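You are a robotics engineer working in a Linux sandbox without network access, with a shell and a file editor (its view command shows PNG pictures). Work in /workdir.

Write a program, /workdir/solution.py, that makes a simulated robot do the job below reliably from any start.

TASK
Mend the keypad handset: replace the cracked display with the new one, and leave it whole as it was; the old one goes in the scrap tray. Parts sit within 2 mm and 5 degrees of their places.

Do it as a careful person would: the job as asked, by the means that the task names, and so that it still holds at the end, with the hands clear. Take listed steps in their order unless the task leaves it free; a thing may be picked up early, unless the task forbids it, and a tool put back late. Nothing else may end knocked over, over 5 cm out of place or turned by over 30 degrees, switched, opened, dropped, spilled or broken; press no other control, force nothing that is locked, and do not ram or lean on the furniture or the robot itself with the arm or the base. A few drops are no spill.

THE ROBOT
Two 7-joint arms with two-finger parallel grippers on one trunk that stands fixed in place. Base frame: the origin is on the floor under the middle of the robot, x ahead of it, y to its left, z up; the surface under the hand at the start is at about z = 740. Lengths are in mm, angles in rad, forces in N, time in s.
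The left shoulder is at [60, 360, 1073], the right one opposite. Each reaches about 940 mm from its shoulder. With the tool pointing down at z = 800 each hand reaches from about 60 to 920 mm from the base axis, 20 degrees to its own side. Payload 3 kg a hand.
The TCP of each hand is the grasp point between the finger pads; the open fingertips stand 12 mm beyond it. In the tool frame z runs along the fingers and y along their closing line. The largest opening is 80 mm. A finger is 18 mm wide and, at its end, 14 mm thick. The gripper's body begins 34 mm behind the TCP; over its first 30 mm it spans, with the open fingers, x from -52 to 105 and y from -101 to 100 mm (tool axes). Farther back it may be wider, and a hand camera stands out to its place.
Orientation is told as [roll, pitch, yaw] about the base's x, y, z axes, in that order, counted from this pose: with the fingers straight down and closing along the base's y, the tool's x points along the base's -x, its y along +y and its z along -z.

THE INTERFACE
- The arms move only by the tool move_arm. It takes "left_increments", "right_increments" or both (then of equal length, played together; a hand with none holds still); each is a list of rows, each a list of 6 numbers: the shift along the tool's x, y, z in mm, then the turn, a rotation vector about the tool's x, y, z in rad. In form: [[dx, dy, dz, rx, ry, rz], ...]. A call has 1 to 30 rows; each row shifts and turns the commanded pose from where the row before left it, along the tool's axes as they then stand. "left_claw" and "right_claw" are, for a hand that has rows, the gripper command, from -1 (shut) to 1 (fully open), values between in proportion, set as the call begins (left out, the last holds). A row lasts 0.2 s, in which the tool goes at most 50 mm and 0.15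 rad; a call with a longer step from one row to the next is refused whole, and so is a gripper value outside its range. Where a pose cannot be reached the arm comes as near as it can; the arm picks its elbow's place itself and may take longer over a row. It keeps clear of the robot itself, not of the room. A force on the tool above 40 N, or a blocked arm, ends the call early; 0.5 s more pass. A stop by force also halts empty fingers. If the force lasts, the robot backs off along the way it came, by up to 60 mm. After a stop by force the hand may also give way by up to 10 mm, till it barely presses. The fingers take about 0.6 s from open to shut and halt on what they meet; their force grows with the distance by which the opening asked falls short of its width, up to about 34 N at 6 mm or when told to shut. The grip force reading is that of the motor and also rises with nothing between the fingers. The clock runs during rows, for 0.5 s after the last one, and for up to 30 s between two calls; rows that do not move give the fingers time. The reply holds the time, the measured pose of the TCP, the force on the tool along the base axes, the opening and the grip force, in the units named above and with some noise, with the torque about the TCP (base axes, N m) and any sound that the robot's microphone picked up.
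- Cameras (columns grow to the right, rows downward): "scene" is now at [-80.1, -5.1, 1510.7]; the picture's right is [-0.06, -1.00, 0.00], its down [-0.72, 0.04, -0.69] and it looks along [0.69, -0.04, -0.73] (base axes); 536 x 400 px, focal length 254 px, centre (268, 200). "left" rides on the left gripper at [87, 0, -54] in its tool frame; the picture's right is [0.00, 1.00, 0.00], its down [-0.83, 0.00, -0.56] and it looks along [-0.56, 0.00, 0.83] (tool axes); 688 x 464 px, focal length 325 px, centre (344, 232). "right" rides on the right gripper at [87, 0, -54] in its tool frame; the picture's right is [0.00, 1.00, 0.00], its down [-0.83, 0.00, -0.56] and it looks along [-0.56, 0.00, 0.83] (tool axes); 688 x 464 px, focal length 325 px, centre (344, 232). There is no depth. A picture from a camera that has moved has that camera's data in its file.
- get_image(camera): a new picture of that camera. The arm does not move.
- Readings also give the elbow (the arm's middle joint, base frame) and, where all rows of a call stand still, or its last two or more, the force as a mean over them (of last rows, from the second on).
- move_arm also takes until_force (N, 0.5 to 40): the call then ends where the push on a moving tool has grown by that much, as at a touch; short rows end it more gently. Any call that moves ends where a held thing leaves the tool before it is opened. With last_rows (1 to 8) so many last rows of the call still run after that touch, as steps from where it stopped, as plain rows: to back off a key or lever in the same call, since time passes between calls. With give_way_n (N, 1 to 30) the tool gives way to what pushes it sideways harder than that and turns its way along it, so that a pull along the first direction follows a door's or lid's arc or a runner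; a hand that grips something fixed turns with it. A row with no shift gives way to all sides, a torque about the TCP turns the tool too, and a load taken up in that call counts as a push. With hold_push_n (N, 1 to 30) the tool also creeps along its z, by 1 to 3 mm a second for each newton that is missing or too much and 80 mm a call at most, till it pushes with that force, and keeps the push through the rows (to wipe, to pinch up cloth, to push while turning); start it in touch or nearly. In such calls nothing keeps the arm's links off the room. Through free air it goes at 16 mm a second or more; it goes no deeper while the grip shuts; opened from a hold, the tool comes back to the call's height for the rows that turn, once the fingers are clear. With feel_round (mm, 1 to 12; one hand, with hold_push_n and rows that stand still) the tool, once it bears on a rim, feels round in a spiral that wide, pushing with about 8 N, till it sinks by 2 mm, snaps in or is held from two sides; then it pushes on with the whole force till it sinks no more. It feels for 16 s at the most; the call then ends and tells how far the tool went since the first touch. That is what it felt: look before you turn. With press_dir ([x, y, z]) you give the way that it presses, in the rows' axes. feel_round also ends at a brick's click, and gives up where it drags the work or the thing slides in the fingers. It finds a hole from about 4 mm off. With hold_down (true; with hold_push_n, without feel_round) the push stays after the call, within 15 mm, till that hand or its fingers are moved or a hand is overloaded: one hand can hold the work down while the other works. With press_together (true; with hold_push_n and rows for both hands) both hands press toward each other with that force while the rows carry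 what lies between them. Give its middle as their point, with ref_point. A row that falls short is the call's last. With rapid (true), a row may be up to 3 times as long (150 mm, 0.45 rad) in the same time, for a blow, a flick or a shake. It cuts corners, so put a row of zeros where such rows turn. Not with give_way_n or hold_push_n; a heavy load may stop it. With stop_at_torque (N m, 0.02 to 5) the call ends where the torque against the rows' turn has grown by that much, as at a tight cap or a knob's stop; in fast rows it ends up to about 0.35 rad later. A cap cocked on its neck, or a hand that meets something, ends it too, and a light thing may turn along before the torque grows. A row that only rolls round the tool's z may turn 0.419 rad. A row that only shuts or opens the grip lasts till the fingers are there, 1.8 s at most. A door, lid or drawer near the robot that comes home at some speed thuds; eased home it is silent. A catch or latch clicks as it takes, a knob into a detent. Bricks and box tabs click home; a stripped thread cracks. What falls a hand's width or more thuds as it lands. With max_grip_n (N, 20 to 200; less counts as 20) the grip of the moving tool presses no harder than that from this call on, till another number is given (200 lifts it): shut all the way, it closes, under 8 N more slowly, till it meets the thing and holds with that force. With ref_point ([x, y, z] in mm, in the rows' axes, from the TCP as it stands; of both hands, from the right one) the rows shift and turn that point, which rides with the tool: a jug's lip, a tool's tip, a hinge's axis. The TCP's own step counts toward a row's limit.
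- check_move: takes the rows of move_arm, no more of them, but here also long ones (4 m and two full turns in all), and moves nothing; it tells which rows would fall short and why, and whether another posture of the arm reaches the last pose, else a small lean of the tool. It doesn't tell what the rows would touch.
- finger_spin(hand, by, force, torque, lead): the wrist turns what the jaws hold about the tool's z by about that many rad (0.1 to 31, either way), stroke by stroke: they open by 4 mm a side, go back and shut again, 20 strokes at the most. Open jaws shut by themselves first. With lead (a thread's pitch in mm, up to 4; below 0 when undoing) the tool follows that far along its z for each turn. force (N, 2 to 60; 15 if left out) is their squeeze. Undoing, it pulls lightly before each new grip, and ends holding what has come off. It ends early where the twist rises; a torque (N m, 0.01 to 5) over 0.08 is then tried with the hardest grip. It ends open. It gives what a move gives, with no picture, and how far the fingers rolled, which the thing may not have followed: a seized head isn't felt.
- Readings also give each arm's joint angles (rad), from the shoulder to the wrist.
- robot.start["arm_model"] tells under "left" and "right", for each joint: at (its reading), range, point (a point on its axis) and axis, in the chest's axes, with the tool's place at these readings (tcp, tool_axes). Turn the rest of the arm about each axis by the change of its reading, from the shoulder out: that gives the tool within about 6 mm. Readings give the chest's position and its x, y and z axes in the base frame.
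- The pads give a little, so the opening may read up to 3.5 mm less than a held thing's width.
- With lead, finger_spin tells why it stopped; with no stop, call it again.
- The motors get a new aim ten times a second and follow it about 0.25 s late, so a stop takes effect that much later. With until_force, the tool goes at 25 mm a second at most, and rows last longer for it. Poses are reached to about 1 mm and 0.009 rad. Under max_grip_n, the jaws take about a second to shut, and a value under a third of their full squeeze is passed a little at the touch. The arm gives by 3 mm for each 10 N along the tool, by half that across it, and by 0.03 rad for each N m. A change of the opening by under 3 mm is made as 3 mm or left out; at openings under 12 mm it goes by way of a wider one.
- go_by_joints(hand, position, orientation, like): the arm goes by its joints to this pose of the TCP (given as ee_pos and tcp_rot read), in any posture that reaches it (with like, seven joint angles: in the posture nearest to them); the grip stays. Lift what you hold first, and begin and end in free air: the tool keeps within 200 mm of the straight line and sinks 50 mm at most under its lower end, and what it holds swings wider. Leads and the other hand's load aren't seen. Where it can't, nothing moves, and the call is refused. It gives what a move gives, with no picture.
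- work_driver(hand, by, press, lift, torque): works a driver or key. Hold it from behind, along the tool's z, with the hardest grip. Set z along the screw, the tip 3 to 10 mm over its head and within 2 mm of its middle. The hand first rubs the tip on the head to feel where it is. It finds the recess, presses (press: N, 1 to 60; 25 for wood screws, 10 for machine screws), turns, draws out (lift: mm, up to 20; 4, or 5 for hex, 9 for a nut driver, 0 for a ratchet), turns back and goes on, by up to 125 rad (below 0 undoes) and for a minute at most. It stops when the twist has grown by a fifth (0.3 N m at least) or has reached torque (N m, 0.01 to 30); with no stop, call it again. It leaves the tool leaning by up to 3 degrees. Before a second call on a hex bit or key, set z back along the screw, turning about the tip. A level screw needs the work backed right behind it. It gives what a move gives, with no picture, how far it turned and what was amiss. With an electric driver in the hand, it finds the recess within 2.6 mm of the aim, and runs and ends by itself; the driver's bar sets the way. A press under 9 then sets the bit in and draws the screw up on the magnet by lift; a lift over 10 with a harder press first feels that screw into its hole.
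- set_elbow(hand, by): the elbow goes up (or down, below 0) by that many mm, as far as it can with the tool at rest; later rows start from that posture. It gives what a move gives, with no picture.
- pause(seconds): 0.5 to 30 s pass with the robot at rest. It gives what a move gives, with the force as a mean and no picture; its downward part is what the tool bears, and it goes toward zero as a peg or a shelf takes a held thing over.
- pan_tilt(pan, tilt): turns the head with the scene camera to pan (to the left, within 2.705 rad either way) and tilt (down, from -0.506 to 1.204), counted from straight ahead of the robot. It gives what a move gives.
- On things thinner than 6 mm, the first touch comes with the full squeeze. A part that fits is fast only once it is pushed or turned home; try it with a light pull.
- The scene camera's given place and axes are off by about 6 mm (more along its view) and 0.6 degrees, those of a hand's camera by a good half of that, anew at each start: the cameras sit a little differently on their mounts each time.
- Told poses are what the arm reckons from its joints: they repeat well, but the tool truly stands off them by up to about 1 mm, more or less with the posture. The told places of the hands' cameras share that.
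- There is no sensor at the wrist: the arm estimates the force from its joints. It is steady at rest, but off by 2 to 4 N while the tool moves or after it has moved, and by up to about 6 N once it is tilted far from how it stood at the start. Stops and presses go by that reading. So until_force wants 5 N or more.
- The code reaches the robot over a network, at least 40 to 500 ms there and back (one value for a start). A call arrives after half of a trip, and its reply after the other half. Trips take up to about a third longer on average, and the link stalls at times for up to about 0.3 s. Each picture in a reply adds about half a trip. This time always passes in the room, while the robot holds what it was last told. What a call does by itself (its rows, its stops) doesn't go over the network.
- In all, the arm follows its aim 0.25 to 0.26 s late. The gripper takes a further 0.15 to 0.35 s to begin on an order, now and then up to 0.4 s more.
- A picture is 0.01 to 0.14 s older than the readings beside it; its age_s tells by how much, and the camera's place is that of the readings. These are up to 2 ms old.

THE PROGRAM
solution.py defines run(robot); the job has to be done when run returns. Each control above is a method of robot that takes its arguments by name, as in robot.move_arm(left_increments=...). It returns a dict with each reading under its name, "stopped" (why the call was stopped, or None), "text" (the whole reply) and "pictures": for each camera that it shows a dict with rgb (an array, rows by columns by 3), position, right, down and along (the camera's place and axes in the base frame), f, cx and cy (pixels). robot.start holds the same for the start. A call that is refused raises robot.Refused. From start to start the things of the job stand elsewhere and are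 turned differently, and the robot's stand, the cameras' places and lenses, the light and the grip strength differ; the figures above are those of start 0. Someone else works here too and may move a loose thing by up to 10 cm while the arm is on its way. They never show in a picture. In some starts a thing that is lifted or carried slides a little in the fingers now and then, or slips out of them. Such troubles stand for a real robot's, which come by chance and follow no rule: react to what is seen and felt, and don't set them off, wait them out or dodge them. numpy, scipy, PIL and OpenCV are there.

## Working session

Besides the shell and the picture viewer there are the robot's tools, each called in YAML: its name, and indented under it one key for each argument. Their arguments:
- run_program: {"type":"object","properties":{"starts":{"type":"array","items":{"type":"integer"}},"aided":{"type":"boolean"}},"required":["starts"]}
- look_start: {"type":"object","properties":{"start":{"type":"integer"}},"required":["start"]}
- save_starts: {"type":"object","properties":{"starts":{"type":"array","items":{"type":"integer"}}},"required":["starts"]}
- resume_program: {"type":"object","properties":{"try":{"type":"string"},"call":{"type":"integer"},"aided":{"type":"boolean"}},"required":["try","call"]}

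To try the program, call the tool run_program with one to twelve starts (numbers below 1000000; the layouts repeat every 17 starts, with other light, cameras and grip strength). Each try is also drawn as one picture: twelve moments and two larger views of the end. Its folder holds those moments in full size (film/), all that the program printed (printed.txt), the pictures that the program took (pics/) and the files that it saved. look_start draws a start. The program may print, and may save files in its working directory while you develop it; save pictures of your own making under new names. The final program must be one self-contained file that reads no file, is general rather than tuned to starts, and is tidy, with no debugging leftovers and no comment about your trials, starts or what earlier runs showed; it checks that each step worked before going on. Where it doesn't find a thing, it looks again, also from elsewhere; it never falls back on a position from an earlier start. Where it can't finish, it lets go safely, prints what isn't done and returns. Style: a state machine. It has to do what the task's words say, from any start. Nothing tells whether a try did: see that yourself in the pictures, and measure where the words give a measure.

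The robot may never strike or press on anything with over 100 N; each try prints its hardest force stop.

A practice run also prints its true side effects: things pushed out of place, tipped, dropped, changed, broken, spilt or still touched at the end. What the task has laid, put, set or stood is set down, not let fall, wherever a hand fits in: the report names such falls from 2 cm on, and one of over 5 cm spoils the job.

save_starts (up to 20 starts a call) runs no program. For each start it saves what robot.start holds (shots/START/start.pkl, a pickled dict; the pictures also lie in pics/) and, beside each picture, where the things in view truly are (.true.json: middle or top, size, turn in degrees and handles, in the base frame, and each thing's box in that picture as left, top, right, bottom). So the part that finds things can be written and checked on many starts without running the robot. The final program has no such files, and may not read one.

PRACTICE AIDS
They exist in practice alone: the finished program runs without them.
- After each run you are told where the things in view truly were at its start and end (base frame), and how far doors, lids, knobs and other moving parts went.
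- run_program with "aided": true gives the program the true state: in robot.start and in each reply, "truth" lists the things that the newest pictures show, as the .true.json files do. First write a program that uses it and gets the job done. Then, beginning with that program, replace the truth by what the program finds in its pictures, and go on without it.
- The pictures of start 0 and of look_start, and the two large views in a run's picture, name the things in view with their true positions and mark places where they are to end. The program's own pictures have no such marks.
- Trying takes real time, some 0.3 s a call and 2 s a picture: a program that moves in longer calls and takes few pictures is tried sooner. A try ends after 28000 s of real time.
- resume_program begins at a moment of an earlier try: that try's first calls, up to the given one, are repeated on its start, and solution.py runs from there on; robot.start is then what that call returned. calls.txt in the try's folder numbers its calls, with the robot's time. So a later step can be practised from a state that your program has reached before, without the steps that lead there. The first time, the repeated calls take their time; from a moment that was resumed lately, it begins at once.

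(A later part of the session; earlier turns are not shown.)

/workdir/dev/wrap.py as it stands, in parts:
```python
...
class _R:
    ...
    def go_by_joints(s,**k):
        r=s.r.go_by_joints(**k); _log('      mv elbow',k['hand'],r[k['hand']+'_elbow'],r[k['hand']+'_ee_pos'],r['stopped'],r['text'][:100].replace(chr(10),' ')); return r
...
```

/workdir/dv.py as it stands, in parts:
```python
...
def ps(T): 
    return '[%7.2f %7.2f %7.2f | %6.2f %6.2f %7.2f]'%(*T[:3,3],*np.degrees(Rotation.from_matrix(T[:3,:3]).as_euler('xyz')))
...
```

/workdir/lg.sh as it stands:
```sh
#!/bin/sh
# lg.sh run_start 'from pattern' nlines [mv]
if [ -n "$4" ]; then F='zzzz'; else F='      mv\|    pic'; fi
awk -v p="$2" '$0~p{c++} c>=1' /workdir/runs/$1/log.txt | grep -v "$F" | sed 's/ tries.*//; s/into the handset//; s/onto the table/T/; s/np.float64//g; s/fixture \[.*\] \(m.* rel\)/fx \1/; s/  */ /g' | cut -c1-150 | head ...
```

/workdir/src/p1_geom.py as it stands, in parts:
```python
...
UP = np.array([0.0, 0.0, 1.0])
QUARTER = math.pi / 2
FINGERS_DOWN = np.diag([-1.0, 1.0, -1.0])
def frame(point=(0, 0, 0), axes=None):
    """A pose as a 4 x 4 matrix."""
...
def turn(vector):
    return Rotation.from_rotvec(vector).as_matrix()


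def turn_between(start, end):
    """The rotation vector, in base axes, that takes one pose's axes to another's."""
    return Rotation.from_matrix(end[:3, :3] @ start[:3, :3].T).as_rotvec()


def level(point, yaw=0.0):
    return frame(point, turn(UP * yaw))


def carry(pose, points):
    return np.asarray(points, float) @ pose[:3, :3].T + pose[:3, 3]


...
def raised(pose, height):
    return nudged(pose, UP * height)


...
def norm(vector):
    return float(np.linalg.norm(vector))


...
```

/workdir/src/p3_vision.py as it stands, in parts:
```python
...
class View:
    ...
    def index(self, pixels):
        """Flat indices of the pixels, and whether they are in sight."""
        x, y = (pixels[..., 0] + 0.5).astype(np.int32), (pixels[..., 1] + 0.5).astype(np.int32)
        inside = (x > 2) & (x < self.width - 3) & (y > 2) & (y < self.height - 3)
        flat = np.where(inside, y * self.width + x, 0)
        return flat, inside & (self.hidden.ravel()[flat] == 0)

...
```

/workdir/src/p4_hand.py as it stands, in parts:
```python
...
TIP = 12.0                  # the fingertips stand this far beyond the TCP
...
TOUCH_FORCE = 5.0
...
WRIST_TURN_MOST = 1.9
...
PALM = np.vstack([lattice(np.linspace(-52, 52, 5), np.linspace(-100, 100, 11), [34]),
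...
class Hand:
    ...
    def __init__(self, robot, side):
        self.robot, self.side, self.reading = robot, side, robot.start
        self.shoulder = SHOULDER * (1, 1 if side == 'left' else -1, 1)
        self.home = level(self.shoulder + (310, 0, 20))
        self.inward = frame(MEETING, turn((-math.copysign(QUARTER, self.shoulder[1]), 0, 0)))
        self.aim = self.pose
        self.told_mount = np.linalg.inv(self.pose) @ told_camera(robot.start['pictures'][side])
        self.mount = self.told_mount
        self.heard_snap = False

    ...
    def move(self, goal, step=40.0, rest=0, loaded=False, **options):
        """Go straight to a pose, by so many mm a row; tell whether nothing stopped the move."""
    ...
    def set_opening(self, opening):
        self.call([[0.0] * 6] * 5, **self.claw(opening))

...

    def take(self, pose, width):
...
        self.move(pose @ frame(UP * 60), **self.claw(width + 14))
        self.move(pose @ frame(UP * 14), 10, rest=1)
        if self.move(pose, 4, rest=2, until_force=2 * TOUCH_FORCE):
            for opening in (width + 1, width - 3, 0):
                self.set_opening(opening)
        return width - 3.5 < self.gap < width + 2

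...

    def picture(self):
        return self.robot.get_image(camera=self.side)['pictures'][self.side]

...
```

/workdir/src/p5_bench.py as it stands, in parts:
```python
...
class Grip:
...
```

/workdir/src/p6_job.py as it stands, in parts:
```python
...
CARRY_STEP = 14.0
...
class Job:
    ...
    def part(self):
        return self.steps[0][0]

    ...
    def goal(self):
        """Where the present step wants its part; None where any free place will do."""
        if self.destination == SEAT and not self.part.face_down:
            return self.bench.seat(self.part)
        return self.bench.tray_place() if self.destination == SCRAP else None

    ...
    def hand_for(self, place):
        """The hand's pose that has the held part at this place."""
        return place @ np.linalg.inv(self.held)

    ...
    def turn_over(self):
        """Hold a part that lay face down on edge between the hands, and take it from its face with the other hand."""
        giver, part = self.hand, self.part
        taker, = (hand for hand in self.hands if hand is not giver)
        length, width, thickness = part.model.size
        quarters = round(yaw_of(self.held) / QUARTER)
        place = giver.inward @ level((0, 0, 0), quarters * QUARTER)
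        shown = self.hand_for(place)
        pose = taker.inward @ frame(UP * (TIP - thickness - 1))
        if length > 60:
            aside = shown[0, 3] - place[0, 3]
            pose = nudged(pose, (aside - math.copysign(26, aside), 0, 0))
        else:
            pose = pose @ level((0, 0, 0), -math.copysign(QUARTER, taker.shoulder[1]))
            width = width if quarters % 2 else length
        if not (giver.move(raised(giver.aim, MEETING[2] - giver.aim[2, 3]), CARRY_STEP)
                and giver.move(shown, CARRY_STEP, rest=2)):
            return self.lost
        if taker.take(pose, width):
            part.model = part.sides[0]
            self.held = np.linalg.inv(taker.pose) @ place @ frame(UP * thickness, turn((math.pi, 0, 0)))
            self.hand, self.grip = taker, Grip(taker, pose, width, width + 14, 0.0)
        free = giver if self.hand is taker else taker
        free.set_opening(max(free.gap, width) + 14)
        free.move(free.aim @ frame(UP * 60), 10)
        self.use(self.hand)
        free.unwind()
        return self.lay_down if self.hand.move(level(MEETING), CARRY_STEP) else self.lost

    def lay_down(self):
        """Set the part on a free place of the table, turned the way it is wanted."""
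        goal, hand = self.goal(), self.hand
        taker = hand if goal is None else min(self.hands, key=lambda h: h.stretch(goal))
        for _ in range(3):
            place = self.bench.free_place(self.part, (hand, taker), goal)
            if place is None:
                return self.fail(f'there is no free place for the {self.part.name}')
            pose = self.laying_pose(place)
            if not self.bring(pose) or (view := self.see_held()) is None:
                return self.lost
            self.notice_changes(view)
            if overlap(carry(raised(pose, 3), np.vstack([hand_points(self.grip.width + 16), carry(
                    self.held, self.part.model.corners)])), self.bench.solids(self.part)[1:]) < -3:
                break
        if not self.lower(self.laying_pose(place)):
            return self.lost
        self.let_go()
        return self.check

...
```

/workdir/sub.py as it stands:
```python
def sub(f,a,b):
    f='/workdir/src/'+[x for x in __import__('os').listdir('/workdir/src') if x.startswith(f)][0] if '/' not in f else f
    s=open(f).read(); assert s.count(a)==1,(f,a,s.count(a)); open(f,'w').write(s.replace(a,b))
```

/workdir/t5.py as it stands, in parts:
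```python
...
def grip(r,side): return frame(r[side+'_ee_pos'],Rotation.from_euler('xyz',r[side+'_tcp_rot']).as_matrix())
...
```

```bash
cd /workdir; cat > ik.py <<'E'
from dv import *
from scipy.optimize import least_squares
r=pickle.load(open(sorted(glob.glob('shots/*/start.pkl'))[0],'rb'))
def model(side): return r['arm_model'][side]
m=model('left'); print(type(m), list(m) if isinstance(m,dict) else m)
J=lambda side: model(side)['joints'] if 'joints' in model(side) else None
print(J('left')[0] if J('left') else None,[j['range'] for j in J('left')])
def fk(side,q):
    m=model(side); T=np.eye(4); el=None
    for i,(j,a) in enumerate(zip(m['joints'],q)):
        p=np.array(j['point'],float); R=turn(np.array(j['axis'],float)*(a-j['at']))
        if i==3: el=carry(T,p)+[0,0,1073.1]
        T=T@frame(p-R@p,R)
    A=np.array(m['tool_axes'],float).T
    H=T@frame(m['tcp'],A@FINGERS_DOWN); H[2,3]+=1073.1
    return H,el
print(ps(fk('left',r['left_joint angles'])[0]),fk('left',r['left_joint angles'])[1],r['left_ee_pos'],r['left_elbow'])
for side,s in (('left',1),('right',-1)):
    for name,back,roll in (('par',0,0),('par60',60,0),('cross',0,-s),('cross60',60,-s),('crossdown',60,s)):
        G=frame((470,0,950),turn((-s*QUARTER,0,0)))@level(UP*(10+back),roll*QUARTER)
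        def res(q):
            H,el=fk(side,q); return np.r_[(H-G)[:3,3],300*turn_between(H,G),0.2*(el[1]-s*330)]
        best=None
        for k in range(12):
            q0=np.array(r[side+'_joint angles'])+np.random.default_rng(k).normal(size=7)*(0.0 if k==0 else .6)
            lo,hi=np.array([j['range'] for j in J(side)]).T
            o=least_squares(res,np.clip(q0,lo+.01,hi-.01),bounds=(lo,hi))
            c=o.cost+norm(o.x-r[side+'_joint angles'])
            if best is None or c<best[0]: best=c,o
        o=best[1]; print(side,name,o.x.round(2),'%.2f'%o.cost,fk(side,o.x)[1].round())
E
python ik.py
```

```text
<class 'dict'> ['at', 'range', 'point', 'axis', 'slides', 'tcp', 'tool_axes']Traceback (most recent call last):
  File "/workdir/ik.py", line 7, in <module>
    print(J('left')[0] if J('left') else None,[j['range'] for j in J('left')])
                                                                   ~^^^^^^^^
TypeError: 'NoneType' object is not iterable
```

```bash
cd /workdir; python - <<'E'
s=open('ik.py').read()
s=s.replace("J=lambda side: model(side)['joints'] if 'joints' in model(side) else None","J=lambda side: [dict(at=a,range=b,point=c,axis=d) for a,b,c,d in zip(*(model(side)[k] for k in ('at','range','point','axis')))]").replace("zip(m['joints'],q)","zip(J(side),q)")
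open('ik.py','w').write(s)
E
python ik.py
```

```text
<class 'dict'> ['at', 'range', 'point', 'axis', 'slides', 'tcp', 'tool_axes']
{'at': 0.27314, 'range': [-2.86234, 2.86234], 'point': [60.0, 360.0, 0.0], 'axis': [0.0, 0.0, -1.0]} [[-2.86234, 2.86234], [-1.72788, 1.72788], [-2.86234, 2.86234], [0.10472, 3.03687], [-2.86234, 2.86234], [-0.57596, 3.12414], [-3.64774, 2.07694]]
[ 558.04  173.69 1029.70 |  -0.02  -0.09    0.11] [ 136.36997818  331.30804026 1389.31707386] [557.3, 173.3, 1029.2] [136.0, 331.1, 1388.9]
left par [ 0.    0.33  0.36  2.42  1.85  1.33 -1.21] 0.00 [ 234.  330. 1348.]
left par60 [ 0.15  0.27  0.07  2.48  1.76  1.47 -1.19] 0.00 [ 221.  330. 1355.]
left cross [ 0.    0.33  0.36  2.42  1.85  1.33 -2.78] 0.00 [ 234.  330. 1348.]
left cross60 [ 0.15  0.27  0.07  2.48  1.76  1.47 -2.76] 0.00 [ 222.  330. 1355.]
left crossdown [0.15 0.27 0.07 2.48 1.76 1.47 0.38] 0.00 [ 221.  330. 1355.]
right par [ 0.    0.33  0.36  2.42  1.85  1.33 -1.21] 0.00 [ 234. -330. 1348.]
right par60 [ 0.15  0.27  0.07  2.48  1.76  1.47 -1.19] 0.00 [ 221. -330. 1355.]
right cross [ 0.    0.33  0.36  2.42  1.85  1.33 -2.78] 0.00 [ 234. -330. 1348.]
right cross60 [ 0.15  0.27  0.07  2.48  1.76  1.47 -2.76] 0.00 [ 221. -330. 1355.]
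right crossdown [0.15 0.27 0.07 2.48 1.76 1.47 0.38] 0.00 [ 221. -330. 1355.]
```

```bash
cd /workdir; python - <<'E'
from sub import sub
s=open('/workdir/src/p4_hand.py').read()
a=s.index("    def take("); b=s.index("    def picture(")
s=s[:a]+'''    def swing(self, goal, posture=None):
        """Go by the joints, to end in a posture like this one or the first; tell whether nothing stopped the move."""
        angles = Rotation.from_matrix(goal[:3, :3]).as_euler('xyz')
        self.reading = self.robot.go_by_joints(hand=self.side, position=goal[:3, 3].tolist(), orientation=angles.tolist(),
                                               like=posture or self.robot.start[self.side + '_joint angles'])
        self.aim = self.pose if self.reading['stopped'] else goal
        return not self.reading['stopped']

    def take(self, pose, posture, width):
        """Come in along the fingers and shut them on a thing that the other hand holds; tell whether it is held."""
        self.set_opening(width + 14)
        if (self.swing(pose @ frame(UP * 60), posture) and self.move(pose @ frame(UP * 14), 10, rest=1)
                and self.move(pose, 4, rest=2, until_force=2 * TOUCH_FORCE)):
            for opening in (width + 1, width - 3, 0):
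                self.set_opening(opening)
        return width - 3.5 < self.gap < width + 2

'''+s[b:]
s=s.replace("MEETING = np.array([470.0, 50.0, 930.0])         # where one hand passes a part to the other","""MEETING = np.array([470.0, 0.0, 950.0])         # where one hand passes a part to the other
PASSING = [0.1, 0.3, 0.2, 2.45, 1.8, 1.4, -0.9]     # joint angles there that keep the elbow up and in
PASSING_CROSSWISE = PASSING[:6] + [PASSING[6] - QUARTER]""")
s=s.replace("frame(MEETING, turn((-math.copysign(QUARTER, self.shoulder[1]), 0, 0)))","frame(MEETING, turn((0, -0.3, 0)) @ turn((-math.copysign(QUARTER, self.shoulder[1]), 0, 0)))")
open('/workdir/src/p4_hand.py','w').write(s)
s=open('/workdir/src/p6_job.py').read()
a=s.index("        shown = self.hand_for(place)"); b=s.index("    def lay_down")
s=s[:a]+'''        pose, posture = taker.inward @ frame(UP * (TIP - thickness - 1)), PASSING
        if length > 60:
            pose = pose @ frame((math.copysign(26, self.held[0, 3]) - self.held[0, 3], 0, 0))
        else:
            pose, posture = pose @ level((0, 0, 0), -math.copysign(QUARTER, taker.shoulder[1])), PASSING_CROSSWISE
            width = width if quarters % 2 else length
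        if not (giver.move(raised(giver.aim, MEETING[2] - giver.aim[2, 3]), CARRY_STEP)
                and giver.swing(self.hand_for(place), PASSING) and giver.gap > self.grip.width - 7):
            giver.swing(level(giver.aim[:3, 3]))
            return self.lost
        if taker.take(pose, posture, width):
            part.model = part.sides[0]
            self.held = np.linalg.inv(taker.pose) @ place @ frame(UP * thickness, turn((math.pi, 0, 0)))
            self.hand, self.grip = taker, Grip(taker, pose, width, width + 14, 0.0)
        free = giver if self.hand is taker else taker
        free.set_opening(max(free.gap, width) + 14)
        free.move(free.aim @ frame(UP * 60), 10)
        free.swing(free.home)
        self.hand.swing(level(MEETING))
        return self.lay_down if self.hand.gap > self.grip.width - 7 else self.lost

'''+s[b:]
open('/workdir/src/p6_job.py','w').write(s)
E
grep -n MEETING src/p4_hand.py; ./lg.sh 026_start0 "STATE find keypad onto the table tries 1" 24; ./lg.sh 026_start9 "STATE turn_over display frame into" 26 mv | grep -v pic | tail -12;  awk '/STATE turn_over display frame into/{c++} c>=1' runs/026_start9/log.txt | awk '/STATE check/{c++} c>=1' | sed 's/np.float64//g; s/  */ /g' | cut -c1-150 | head -30
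```

```text
10:MEETING = np.array([470.0, 50.0, 930.0])        # where one hand passes a part to the other
31:        self.inward = frame(MEETING, turn((0, -0.3, 0)) @ turn((-math.copysign(QUARTER, self.shoulder[1]), 0, 0)))
STATE find keypad T
 TRUTH keypad [552.0, -86.0, 742.0] 128.0 180
 spot keypad False [557.65 -105.34 740.00 | 0.0 0.0 0.0] m0.58 s1.00 n26 
 spot keypad False [557.65 -105.34 740.00 | 0.0 0.0 0.0] m0.57 s1.00 n26 
 spot keypad False [557.65 -105.34 740.00 | 0.0 0.0 0.0] m0.60 s1.00 n26 
 spot keypad BACK True [603.78 87.37 765.25 | 12.0 1.8 -116.9] m0.96 s1.00 n26 
STATE judge keypad T
STATE choose_grip keypad T
 grip ('left', '[601.04 88.28 778.64 | 12.0 1.8 -116.9]', (42.0), (54.0), (2.7), 489)
 spot keypad BACK False [603.78 87.37 765.25 | 12.0 1.8 -116.9] m0.64 s0.67 n26 
STATE find keypad T
 spot keypad BACK False [603.78 87.37 765.25 | 12.0 1.8 -116.9] m0.43 s1.00 n26 
 spot keypad BACK False [603.78 87.37 765.25 | 12.0 1.8 -116.9] m0.35 s1.00 n26 
 spot keypad BACK False [603.78 87.37 765.25 | 12.0 1.8 -116.9] m0.34 s1.00 n26 
 spot keypad BACK False [603.78 87.37 765.25 | 12.0 1.8 -116.9] m0.48 s1.00 n26 
 spot keypad BACK False [603.78 87.37 765.25 | 12.0 1.8 -116.9] m0.51 s1.00 n26 
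 spot keypad BACK False [603.78 87.37 765.25 | 12.0 1.8 -116.9] m0.35 s1.00 n26 
 spot keypad BACK False [603.78 87.37 765.25 | 12.0 1.8 -116.9] m0.32 s1.00 n26 
 spot keypad BACK False [603.78 87.37 765.25 | 12.0 1.8 -116.9] m0.48 s1.00 n26 
 spot keypad BACK False [603.78 87.37 765.25 | 12.0 1.8 -116.9] m0.45 s1.00 n26 
 spot keypad BACK False [603.78 87.37 765.25 | 12.0 1.8 -116.9] m0.67 s1.00 n26 
 spot keypad BACK False [603.78 87.37 765.25 | 12.0 1.8 -116.9] m0.49 s1.00 n26 
 spot keypad BACK False [603.78 87.37 765.25 | 12.0 1.8 -116.9] m0.68 s1.00 n26 
 spot keypad BACK False [603.78 87.37 765.25 | 12.0 1.8 -116.9] m0.62 s1.00 n26 
 mv l 21 t 802.8 [470.1, 50.7, 930.2] [0.3 0. 0.5] F [1.0, -0.8, -1.0] gap 43.4 el 350 
STATE lay_down display frame 
 mv l 21 t 806.4 [497.5, -96.6, 825.6] [ 0.1 -0.3 0.2] F [2.4, -0.3, -1.1] gap 43.4 el 369 
 TRUTH display frame [525.0, -97.0, 818.0] 0.0 2
 held True [27.80 -0.08 -11.47 | -0.8 1.8 -0.0] m0.86 s0.94 n1
 spot keypad True [548.06 68.94 740.27 | -0.1 0.3 0.1] m0.91 s1.00 n1 
 mv l 23 {'until_force': 10.0} t 808.0 [496.9, -97.3, 822.5] [ 0. -0.2 0.1] F [1.1, -0.3, -0.8] gap 43.4 el 369 
 mv l 12 {'until_force': 5.0} t 811.0 [497.0, -97.0, 810.9] [ 0. -0.2 0.1] F [1.4, -1.3, -1.1] gap 43.4 el 369 
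 mv l 5 {'left_claw': 0.12} t 812.6 [497.1, -96.9, 811.0] [ 0. -0.2 0.1] F [1.6, -1.2, -1.1] gap 45.5 el 369 
 mv l 5 {'left_claw': 0.34} t 814.5 [497.0, -96.9, 811.0] [ 0. -0.2 0.1] F [1.4, -1.4, -0.9] gap 53.5 el 369 
 mv l 3 t 815.7 [497.0, -97.0, 820.5] [ 0. -0.2 0.1] F [0.4, -0.6, -1.7] gap 53.5 el 369 
 mv l 4 t 817.2 [496.6, -97.0, 842.3] [ 0. -0.2 0.1] F [0.4, -1.2, -1.5] gap 53.5 el 369 
STATE check display frame into the handset tries 1 mis 0 cpu 45
 pic 67 left
 TRUTH display frame [529.0, -99.0, 743.0] 0.0 0
 spot display frame True [529.48 -98.49 739.13 | -0.1 0.1 -0.1] m0.98 s1.00 n26 
STATE judge display frame into the handset tries 1 mis 0 cpu 50
STATE choose_grip display frame into the handset tries 1 mis 0 cpu 50
 grip ('left', '[529.49 -98.46 752.43 | -0.1 0.1 -0.1]', (44.0), (51.0), (1.7), 579)
 mv l 1 {'left_claw': 0.27} t 823.4 [505.6, -95.3, 836.5] [-0.5 -0.2 0.6] F [-0.6, -1.4, -0.2] gap 50.4 el 370 
 mv l 6 {'left_claw': 0.27} t 824.5 [511.3, -94.7, 824.4] [-0.5 -0.2 0.7] F [-1.5, -2.2, -1.3] gap 50.4 el 369 
 pic 68 left
 spot display frame True [529.15 -98.64 739.25 | -0.1 0.0 -0.1] m0.97 s1.00 n1 
 spot front cover BACK True [517.18 -34.55 738.56 | 0.5 -0.6 -0.1] m0.82 s1.00 n1 
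 grip ('left', '[529.15 -98.61 752.55 | -0.1 0.0 -0.1]', (44.0), (51.0), (1.7), 579)
 mv l 1 {'left_claw': 0.27} t 825.9 [512.3, -94.9, 823.6] [-0.5 -0.2 0.6] F [-1.0, -1.9, -2.5] gap 50.4 el 369 
 mv l 5 {'left_claw': 0.27} t 826.8 [515.5, -93.7, 817.4] [-0.5 -0.2 0.6] F [0.0, -0.4, -1.7] gap 50.4 el 369 
 pic 69 left
 spot display frame True [529.20 -98.50 739.45 | 0.0 0.0 -0.1] m0.98 s1.00 n1 
 spot front cover BACK True [517.16 -34.42 738.77 | 0.4 -0.5 -0.1] m0.85 s1.00 n1 
 grip ('left', '[529.21 -98.50 752.75 | 0.0 0.0 -0.1]', (44.0), (51.0), (1.7), 579)
 mv l 1 t 828.2 [515.3, -94.0, 820.7] [-0.5 -0.2 0.6] F [-0.2, -0.2, -1.2] gap 50.4 el 369 
 mv l 1 {'left_claw': 0.27} t 829.1 [517.5, -94.0, 820.7] [-0.5 -0.2 0.6] F [0.3, -0.6, -1.1] gap 50.4 el 368 
 mv l 5 {'left_claw': 0.27} t 829.9 [520.0, -92.7, 815.4] [-0.5 -0.2 0.7] F [-0.3, 0.2, 0.9] gap 50.4 el 368 
 pic 70 left
 spot display frame True [529.28 -98.38 739.33 | 0.0 0.1 -0.1] m0.98 s1.00 n1 
 spot front cover BACK True [517.29 -34.25 738.51 | 0.4 -0.6 -0.1] m0.82 s1.00 n1 
 grip ('left', '[529.29 -98.38 752.63 | 0.0 0.1 -0.1]', (44.0), (51.0), (1.7), 579)
 mv l 5 {'left_claw': 0.27} t 831.4 [519.8, -92.8, 814.0] [-0.5 -0.2 0.6] F [0.1, 0.2, 0.7] gap 50.4 el 368 
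STATE grasp display frame into the handset tries 2 mis 0 cpu 51
 mv l 5 {'left_claw': 0.27} t 833.0 [519.8, -92.8, 814.0] [-0.5 -0.2 0.6] F [0.0, 0.2, 0.7] gap 50.4 el 368 
 mv l 5 t 833.9 [519.5, -92.9, 812.1] [-0.5 -0.2 0.6] F [-0.2, 0.0, 0.2] gap 50.4 el 368 
```

```bash
cd /workdir; ls; wc -l src/*.py; cat mk.sh fz.sh; cat src/p0_head.py src/p4_hand.py
```

```text
__pycache__
b1.py
b2.py
b3.py
b4.py
b5.py
b6.py
ba.pkl
ba.py
c1.py
c1.txt
c2.py
c2.txt
c3.py
c4.py
dev
dv.py
el.py
fp1.txt
fp2.txt
fz.sh
held.py
ik.py
lg.sh
m0.npy
m1.npy
mk.sh
mont.py
pics
rel.py
runs
shots
slides.py
slips.py
solution.py
src
src_v022
st.py
start0
sub.py
sv.py
t1.py
t2.py
t3.py
t4.py
t5.py
t6.py
t7.py
tr.py
   15 src/p0_head.py
   62 src/p1_geom.py
  140 src/p2_models.py
  231 src/p3_vision.py
  172 src/p4_hand.py
  264 src/p5_bench.py
  608 src/p6_job.py
 1492 total
#!/bin/sh
cd /workdir
if [ "$1" = final ]; then cat src/p*.py > solution.py; else cat src/p*.py dev/wrap.py > solution.py; fi
python -m py_compile solution.py
#!/bin/sh
cd /workdir; (cat src/p*.py dev/wrap.py; echo "FUZZ_SEED,FUZZ_P,FUZZ_MOST=${1:-0},${2:-0.55},${3:-6}"; cat dev/fuzz.py) > solution.py; python -m py_compile solution.py
"""Replace the cracked display of a keypad handset that is clamped in a fixture.

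The parts are found by fitting edge models to the pictures of the hand cameras.
A state machine takes off cover, keypad and frame, scraps the old display, and
builds the handset up again round the new one.  Lengths are in mm.
"""
import copy
import itertools
import math
from dataclasses import dataclass

import cv2
import numpy as np
from scipy.spatial.transform import Rotation

# --------------------------------------------------------------------- hands
# A hand's pose has its origin at the TCP, z up along the fingers and y along their closing line.

TIP = 12.0                  # the fingertips stand this far beyond the TCP
FULL_OPENING = 80.0
TOUCH_FORCE = 5.0
SHOULDER = np.array([60.0, 360.0, 1073.0])
STRETCH_EASY, STRETCH_MOST = 690.0, 712.0       # from shoulder to wrist
WRIST_TURN_MOST = 1.9
MEETING = np.array([470.0, 50.0, 930.0])        # where one hand passes a part to the other
PALM = np.vstack([lattice(np.linspace(-52, 52, 5), np.linspace(-100, 100, 11), [34]),
                  lattice((-105, -80), (-40, -20, 0, 20, 40), [34])])
FINGER = np.vstack([lattice((-8, -4, 0, 4, 8), (2, 7, 12), [-TIP]),
                    lattice((-9, 0, 9), (0, 7, 14), (-9, -3, 4)),
                    lattice((-10, 10), [24], [14]), lattice((-11, 11), [35], [24])])


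def hand_points(opening):
    """Points on the outside of a hand."""
    finger = FINGER + [0, opening / 2, 0]
    return np.vstack([finger, finger * [1, -1, 1], PALM])


class Hand:
    """One arm with its gripper and camera."""

    def __init__(self, robot, side):
        self.robot, self.side, self.reading = robot, side, robot.start
        self.shoulder = SHOULDER * (1, 1 if side == 'left' else -1, 1)
        self.home = level(self.shoulder + (310, 0, 20))
        self.inward = frame(MEETING, turn((0, -0.3, 0)) @ turn((-math.copysign(QUARTER, self.shoulder[1]), 0, 0)))
        self.aim = self.pose
        self.told_mount = np.linalg.inv(self.pose) @ told_camera(robot.start['pictures'][side])
        self.mount = self.told_mount
        self.heard_snap = False

    @property
    def pose(self):
        return frame(self.reading[self.side + '_ee_pos'],
                     Rotation.from_euler('xyz', self.reading[self.side + '_tcp_rot']).as_matrix())

    @property
    def gap(self):
        return self.reading[self.side + '_finger_gap']

    @property
    def force(self):
        return np.array(self.reading[self.side + '_contact_force'], float)

    def stretch(self, pose):
        """How far the arm has to stretch for this pose; infinite where the wrist cannot turn so far."""
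        way = pose[:3, 3] - self.shoulder
        if abs(wrap(yaw_of(pose) - math.atan2(way[1], way[0]))) > WRIST_TURN_MOST or norm(way[:2]) < 280:
            return math.inf
        x, y, z = carry(np.linalg.inv(pose), self.shoulder)
        return math.hypot(math.hypot(x, y) - 88, z - 207)

    def call(self, rows, **options):
        """Play rows; tell whether they ran to their end."""
        self.reading = self.robot.move_arm(**{self.side + '_increments': rows}, **options)
        sounds = [line for line in self.reading['text'].splitlines() if line.startswith('heard')]
        self.heard_snap |= any('snap' in sound for sound in sounds)
        if self.reading['stopped']:
            self.aim = self.pose
        return not self.reading['stopped']

    def move(self, goal, step=40.0, rest=0, loaded=False, **options):
        """Go straight to a pose, by so many mm a row; tell whether nothing stopped the move."""
        shift = goal[:3, 3] - self.aim[:3, 3]
        spin = self.aim[:3, :3].T @ turn_between(self.aim, goal)
        count = max(1, math.ceil(norm(shift) / step), math.ceil(norm(spin) / min(0.13, 0.02 + step / 250)))
        rows = [np.concatenate([FINGERS_DOWN @ (self.aim[:3, :3] @ turn(spin * i / count)).T @ shift,
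                                FINGERS_DOWN @ spin]) / count for i in range(count)] + [np.zeros(6)] * rest
        for first in range(0, len(rows), 30):
            if not self.call([row.tolist() for row in rows[first:first + 30]], **options):
                return False
        self.aim = goal
        if not loaded:
            self.follow_readings()
        return True

    def follow_readings(self):
        """Take into the aim what the readings show beyond the arm's finest step, so that no error builds up."""
        shift, spin = (self.pose - self.aim)[:3, 3], turn_between(self.aim, self.pose)
        self.aim = nudged(self.aim, shift - np.clip(shift, -0.45, 0.45), spin - np.clip(spin, -0.004, 0.004))

    def settle(self, goal, step=8.0, within=(0.4, 0.4, 0.7)):
        """Move, then trim the aim until the readings are as near to the goal as the arm can get."""
        target = goal
        for _ in range(5):
            if not self.move(target, step, rest=1):
                return False
            error = (goal - self.pose)[:3, 3]
            if np.all(np.abs(error) <= within):
                break
            target = frame(self.aim[:3, 3] + np.where(np.abs(error) > within, 0.8 * error, 0), goal[:3, :3])
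        return True

    def touch(self, shift):
        """Move slowly until something is touched; tell whether that happened."""
        return not self.move(nudged(self.aim, shift), step=1.0, until_force=TOUCH_FORCE)

    def rub(self):
        """Bear down lightly and go once round a small square, so that a part on an edge drops in."""
        corners = [(0, 0, 2), (1, 0, 2), (1, 1, 2), (-1, 1, 2), (-1, -1, 2), (1, -1, 2), (1, 0, 2), (0, 0, 2)]
        way = np.repeat(np.array([(0, 0, 0)] + corners) * (1.2, 1.2, 1), 3, axis=0)[2:]
        if self.call([[*step, 0, 0, 0] for step in np.diff(way, axis=0).tolist()]):
            self.aim = self.aim @ frame(UP * -2)

    def claw(self, opening):
        return {} if opening is None else {self.side + '_claw': float(min(1, 2 * opening / FULL_OPENING - 1))}

    def set_opening(self, opening):
        self.call([[0.0] * 6] * 5, **self.claw(opening))

    def travel(self, goal, height, opening=None):
        """Go to a pose with empty fingers, no lower than the given height on the way."""
        claw = self.claw(opening)
        if norm((goal - self.aim)[:2, 3]) > 12 or norm(turn_between(self.aim, goal)) > 0.2:
            if self.aim[2, 3] < height - 2:
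                self.move(raised(self.aim, height - self.aim[2, 3]), 20)
            if goal[2, 3] < height - 2:
                self.move(raised(goal, height - goal[2, 3]), **claw)
        return self.move(goal, 40 if goal[2, 3] > height - 2 else 15, rest=2, **claw)

    def swing(self, goal, posture=None):
        """Go by the joints, to end in a posture like this one or the first; tell whether nothing stopped the move."""
        angles = Rotation.from_matrix(goal[:3, :3]).as_euler('xyz')
        self.reading = self.robot.go_by_joints(hand=self.side, position=goal[:3, 3].tolist(), orientation=angles.tolist(),
                                               like=posture or self.robot.start[self.side + '_joint angles'])
        self.aim = self.pose if self.reading['stopped'] else goal
        return not self.reading['stopped']

    def take(self, pose, posture, width):
        """Come in along the fingers and shut them on a thing that the other hand holds; tell whether it is held."""
        self.set_opening(width + 14)
        if (self.swing(pose @ frame(UP * 60), posture) and self.move(pose @ frame(UP * 14), 10, rest=1)
                and self.move(pose, 4, rest=2, until_force=2 * TOUCH_FORCE)):
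            for opening in (width + 1, width - 3, 0):
                self.set_opening(opening)
        return width - 3.5 < self.gap < width + 2

    def picture(self):
        return self.robot.get_image(camera=self.side)['pictures'][self.side]

    def calibrate(self, picture):
        """Find the camera's true place on the hand from where it sees the open pads."""
        fit = View(picture, self.told_mount).track(PADS, PAD_AXES, (3.5, 3.5, 3.5, 0.003, 0.003, 0.003))
        if fit.match > 0.8:
            self.mount = PAD_AXES @ np.linalg.inv(fit.pose) @ self.told_mount
        return fit.match > 0.8

    def view_of(self, picture):
        """The picture as a view, with the fingers left out."""
        pose = told_camera(picture) @ np.linalg.inv(self.told_mount)
        view = View(picture, pose @ self.mount)
        half = self.gap / 2
        for sign in (1, -1):
            pad = lattice((-9, 9), sign * np.array([half, half + 15]), (-10, 6))
            link = lattice((-11, 11), sign * np.array([half + 12, half + 70]), [36])
            back = pad[np.abs(pad[:, 1]) > half + 1]
            view = view.behind(carry(pose, pad)).behind(carry(pose, np.vstack([back, link])))
        return view

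    def look(self):
        return self.view_of(self.picture())

    def pose_in(self, view):
        """The hand's pose at the moment of the view."""
        return view.camera @ np.linalg.inv(self.mount)
```

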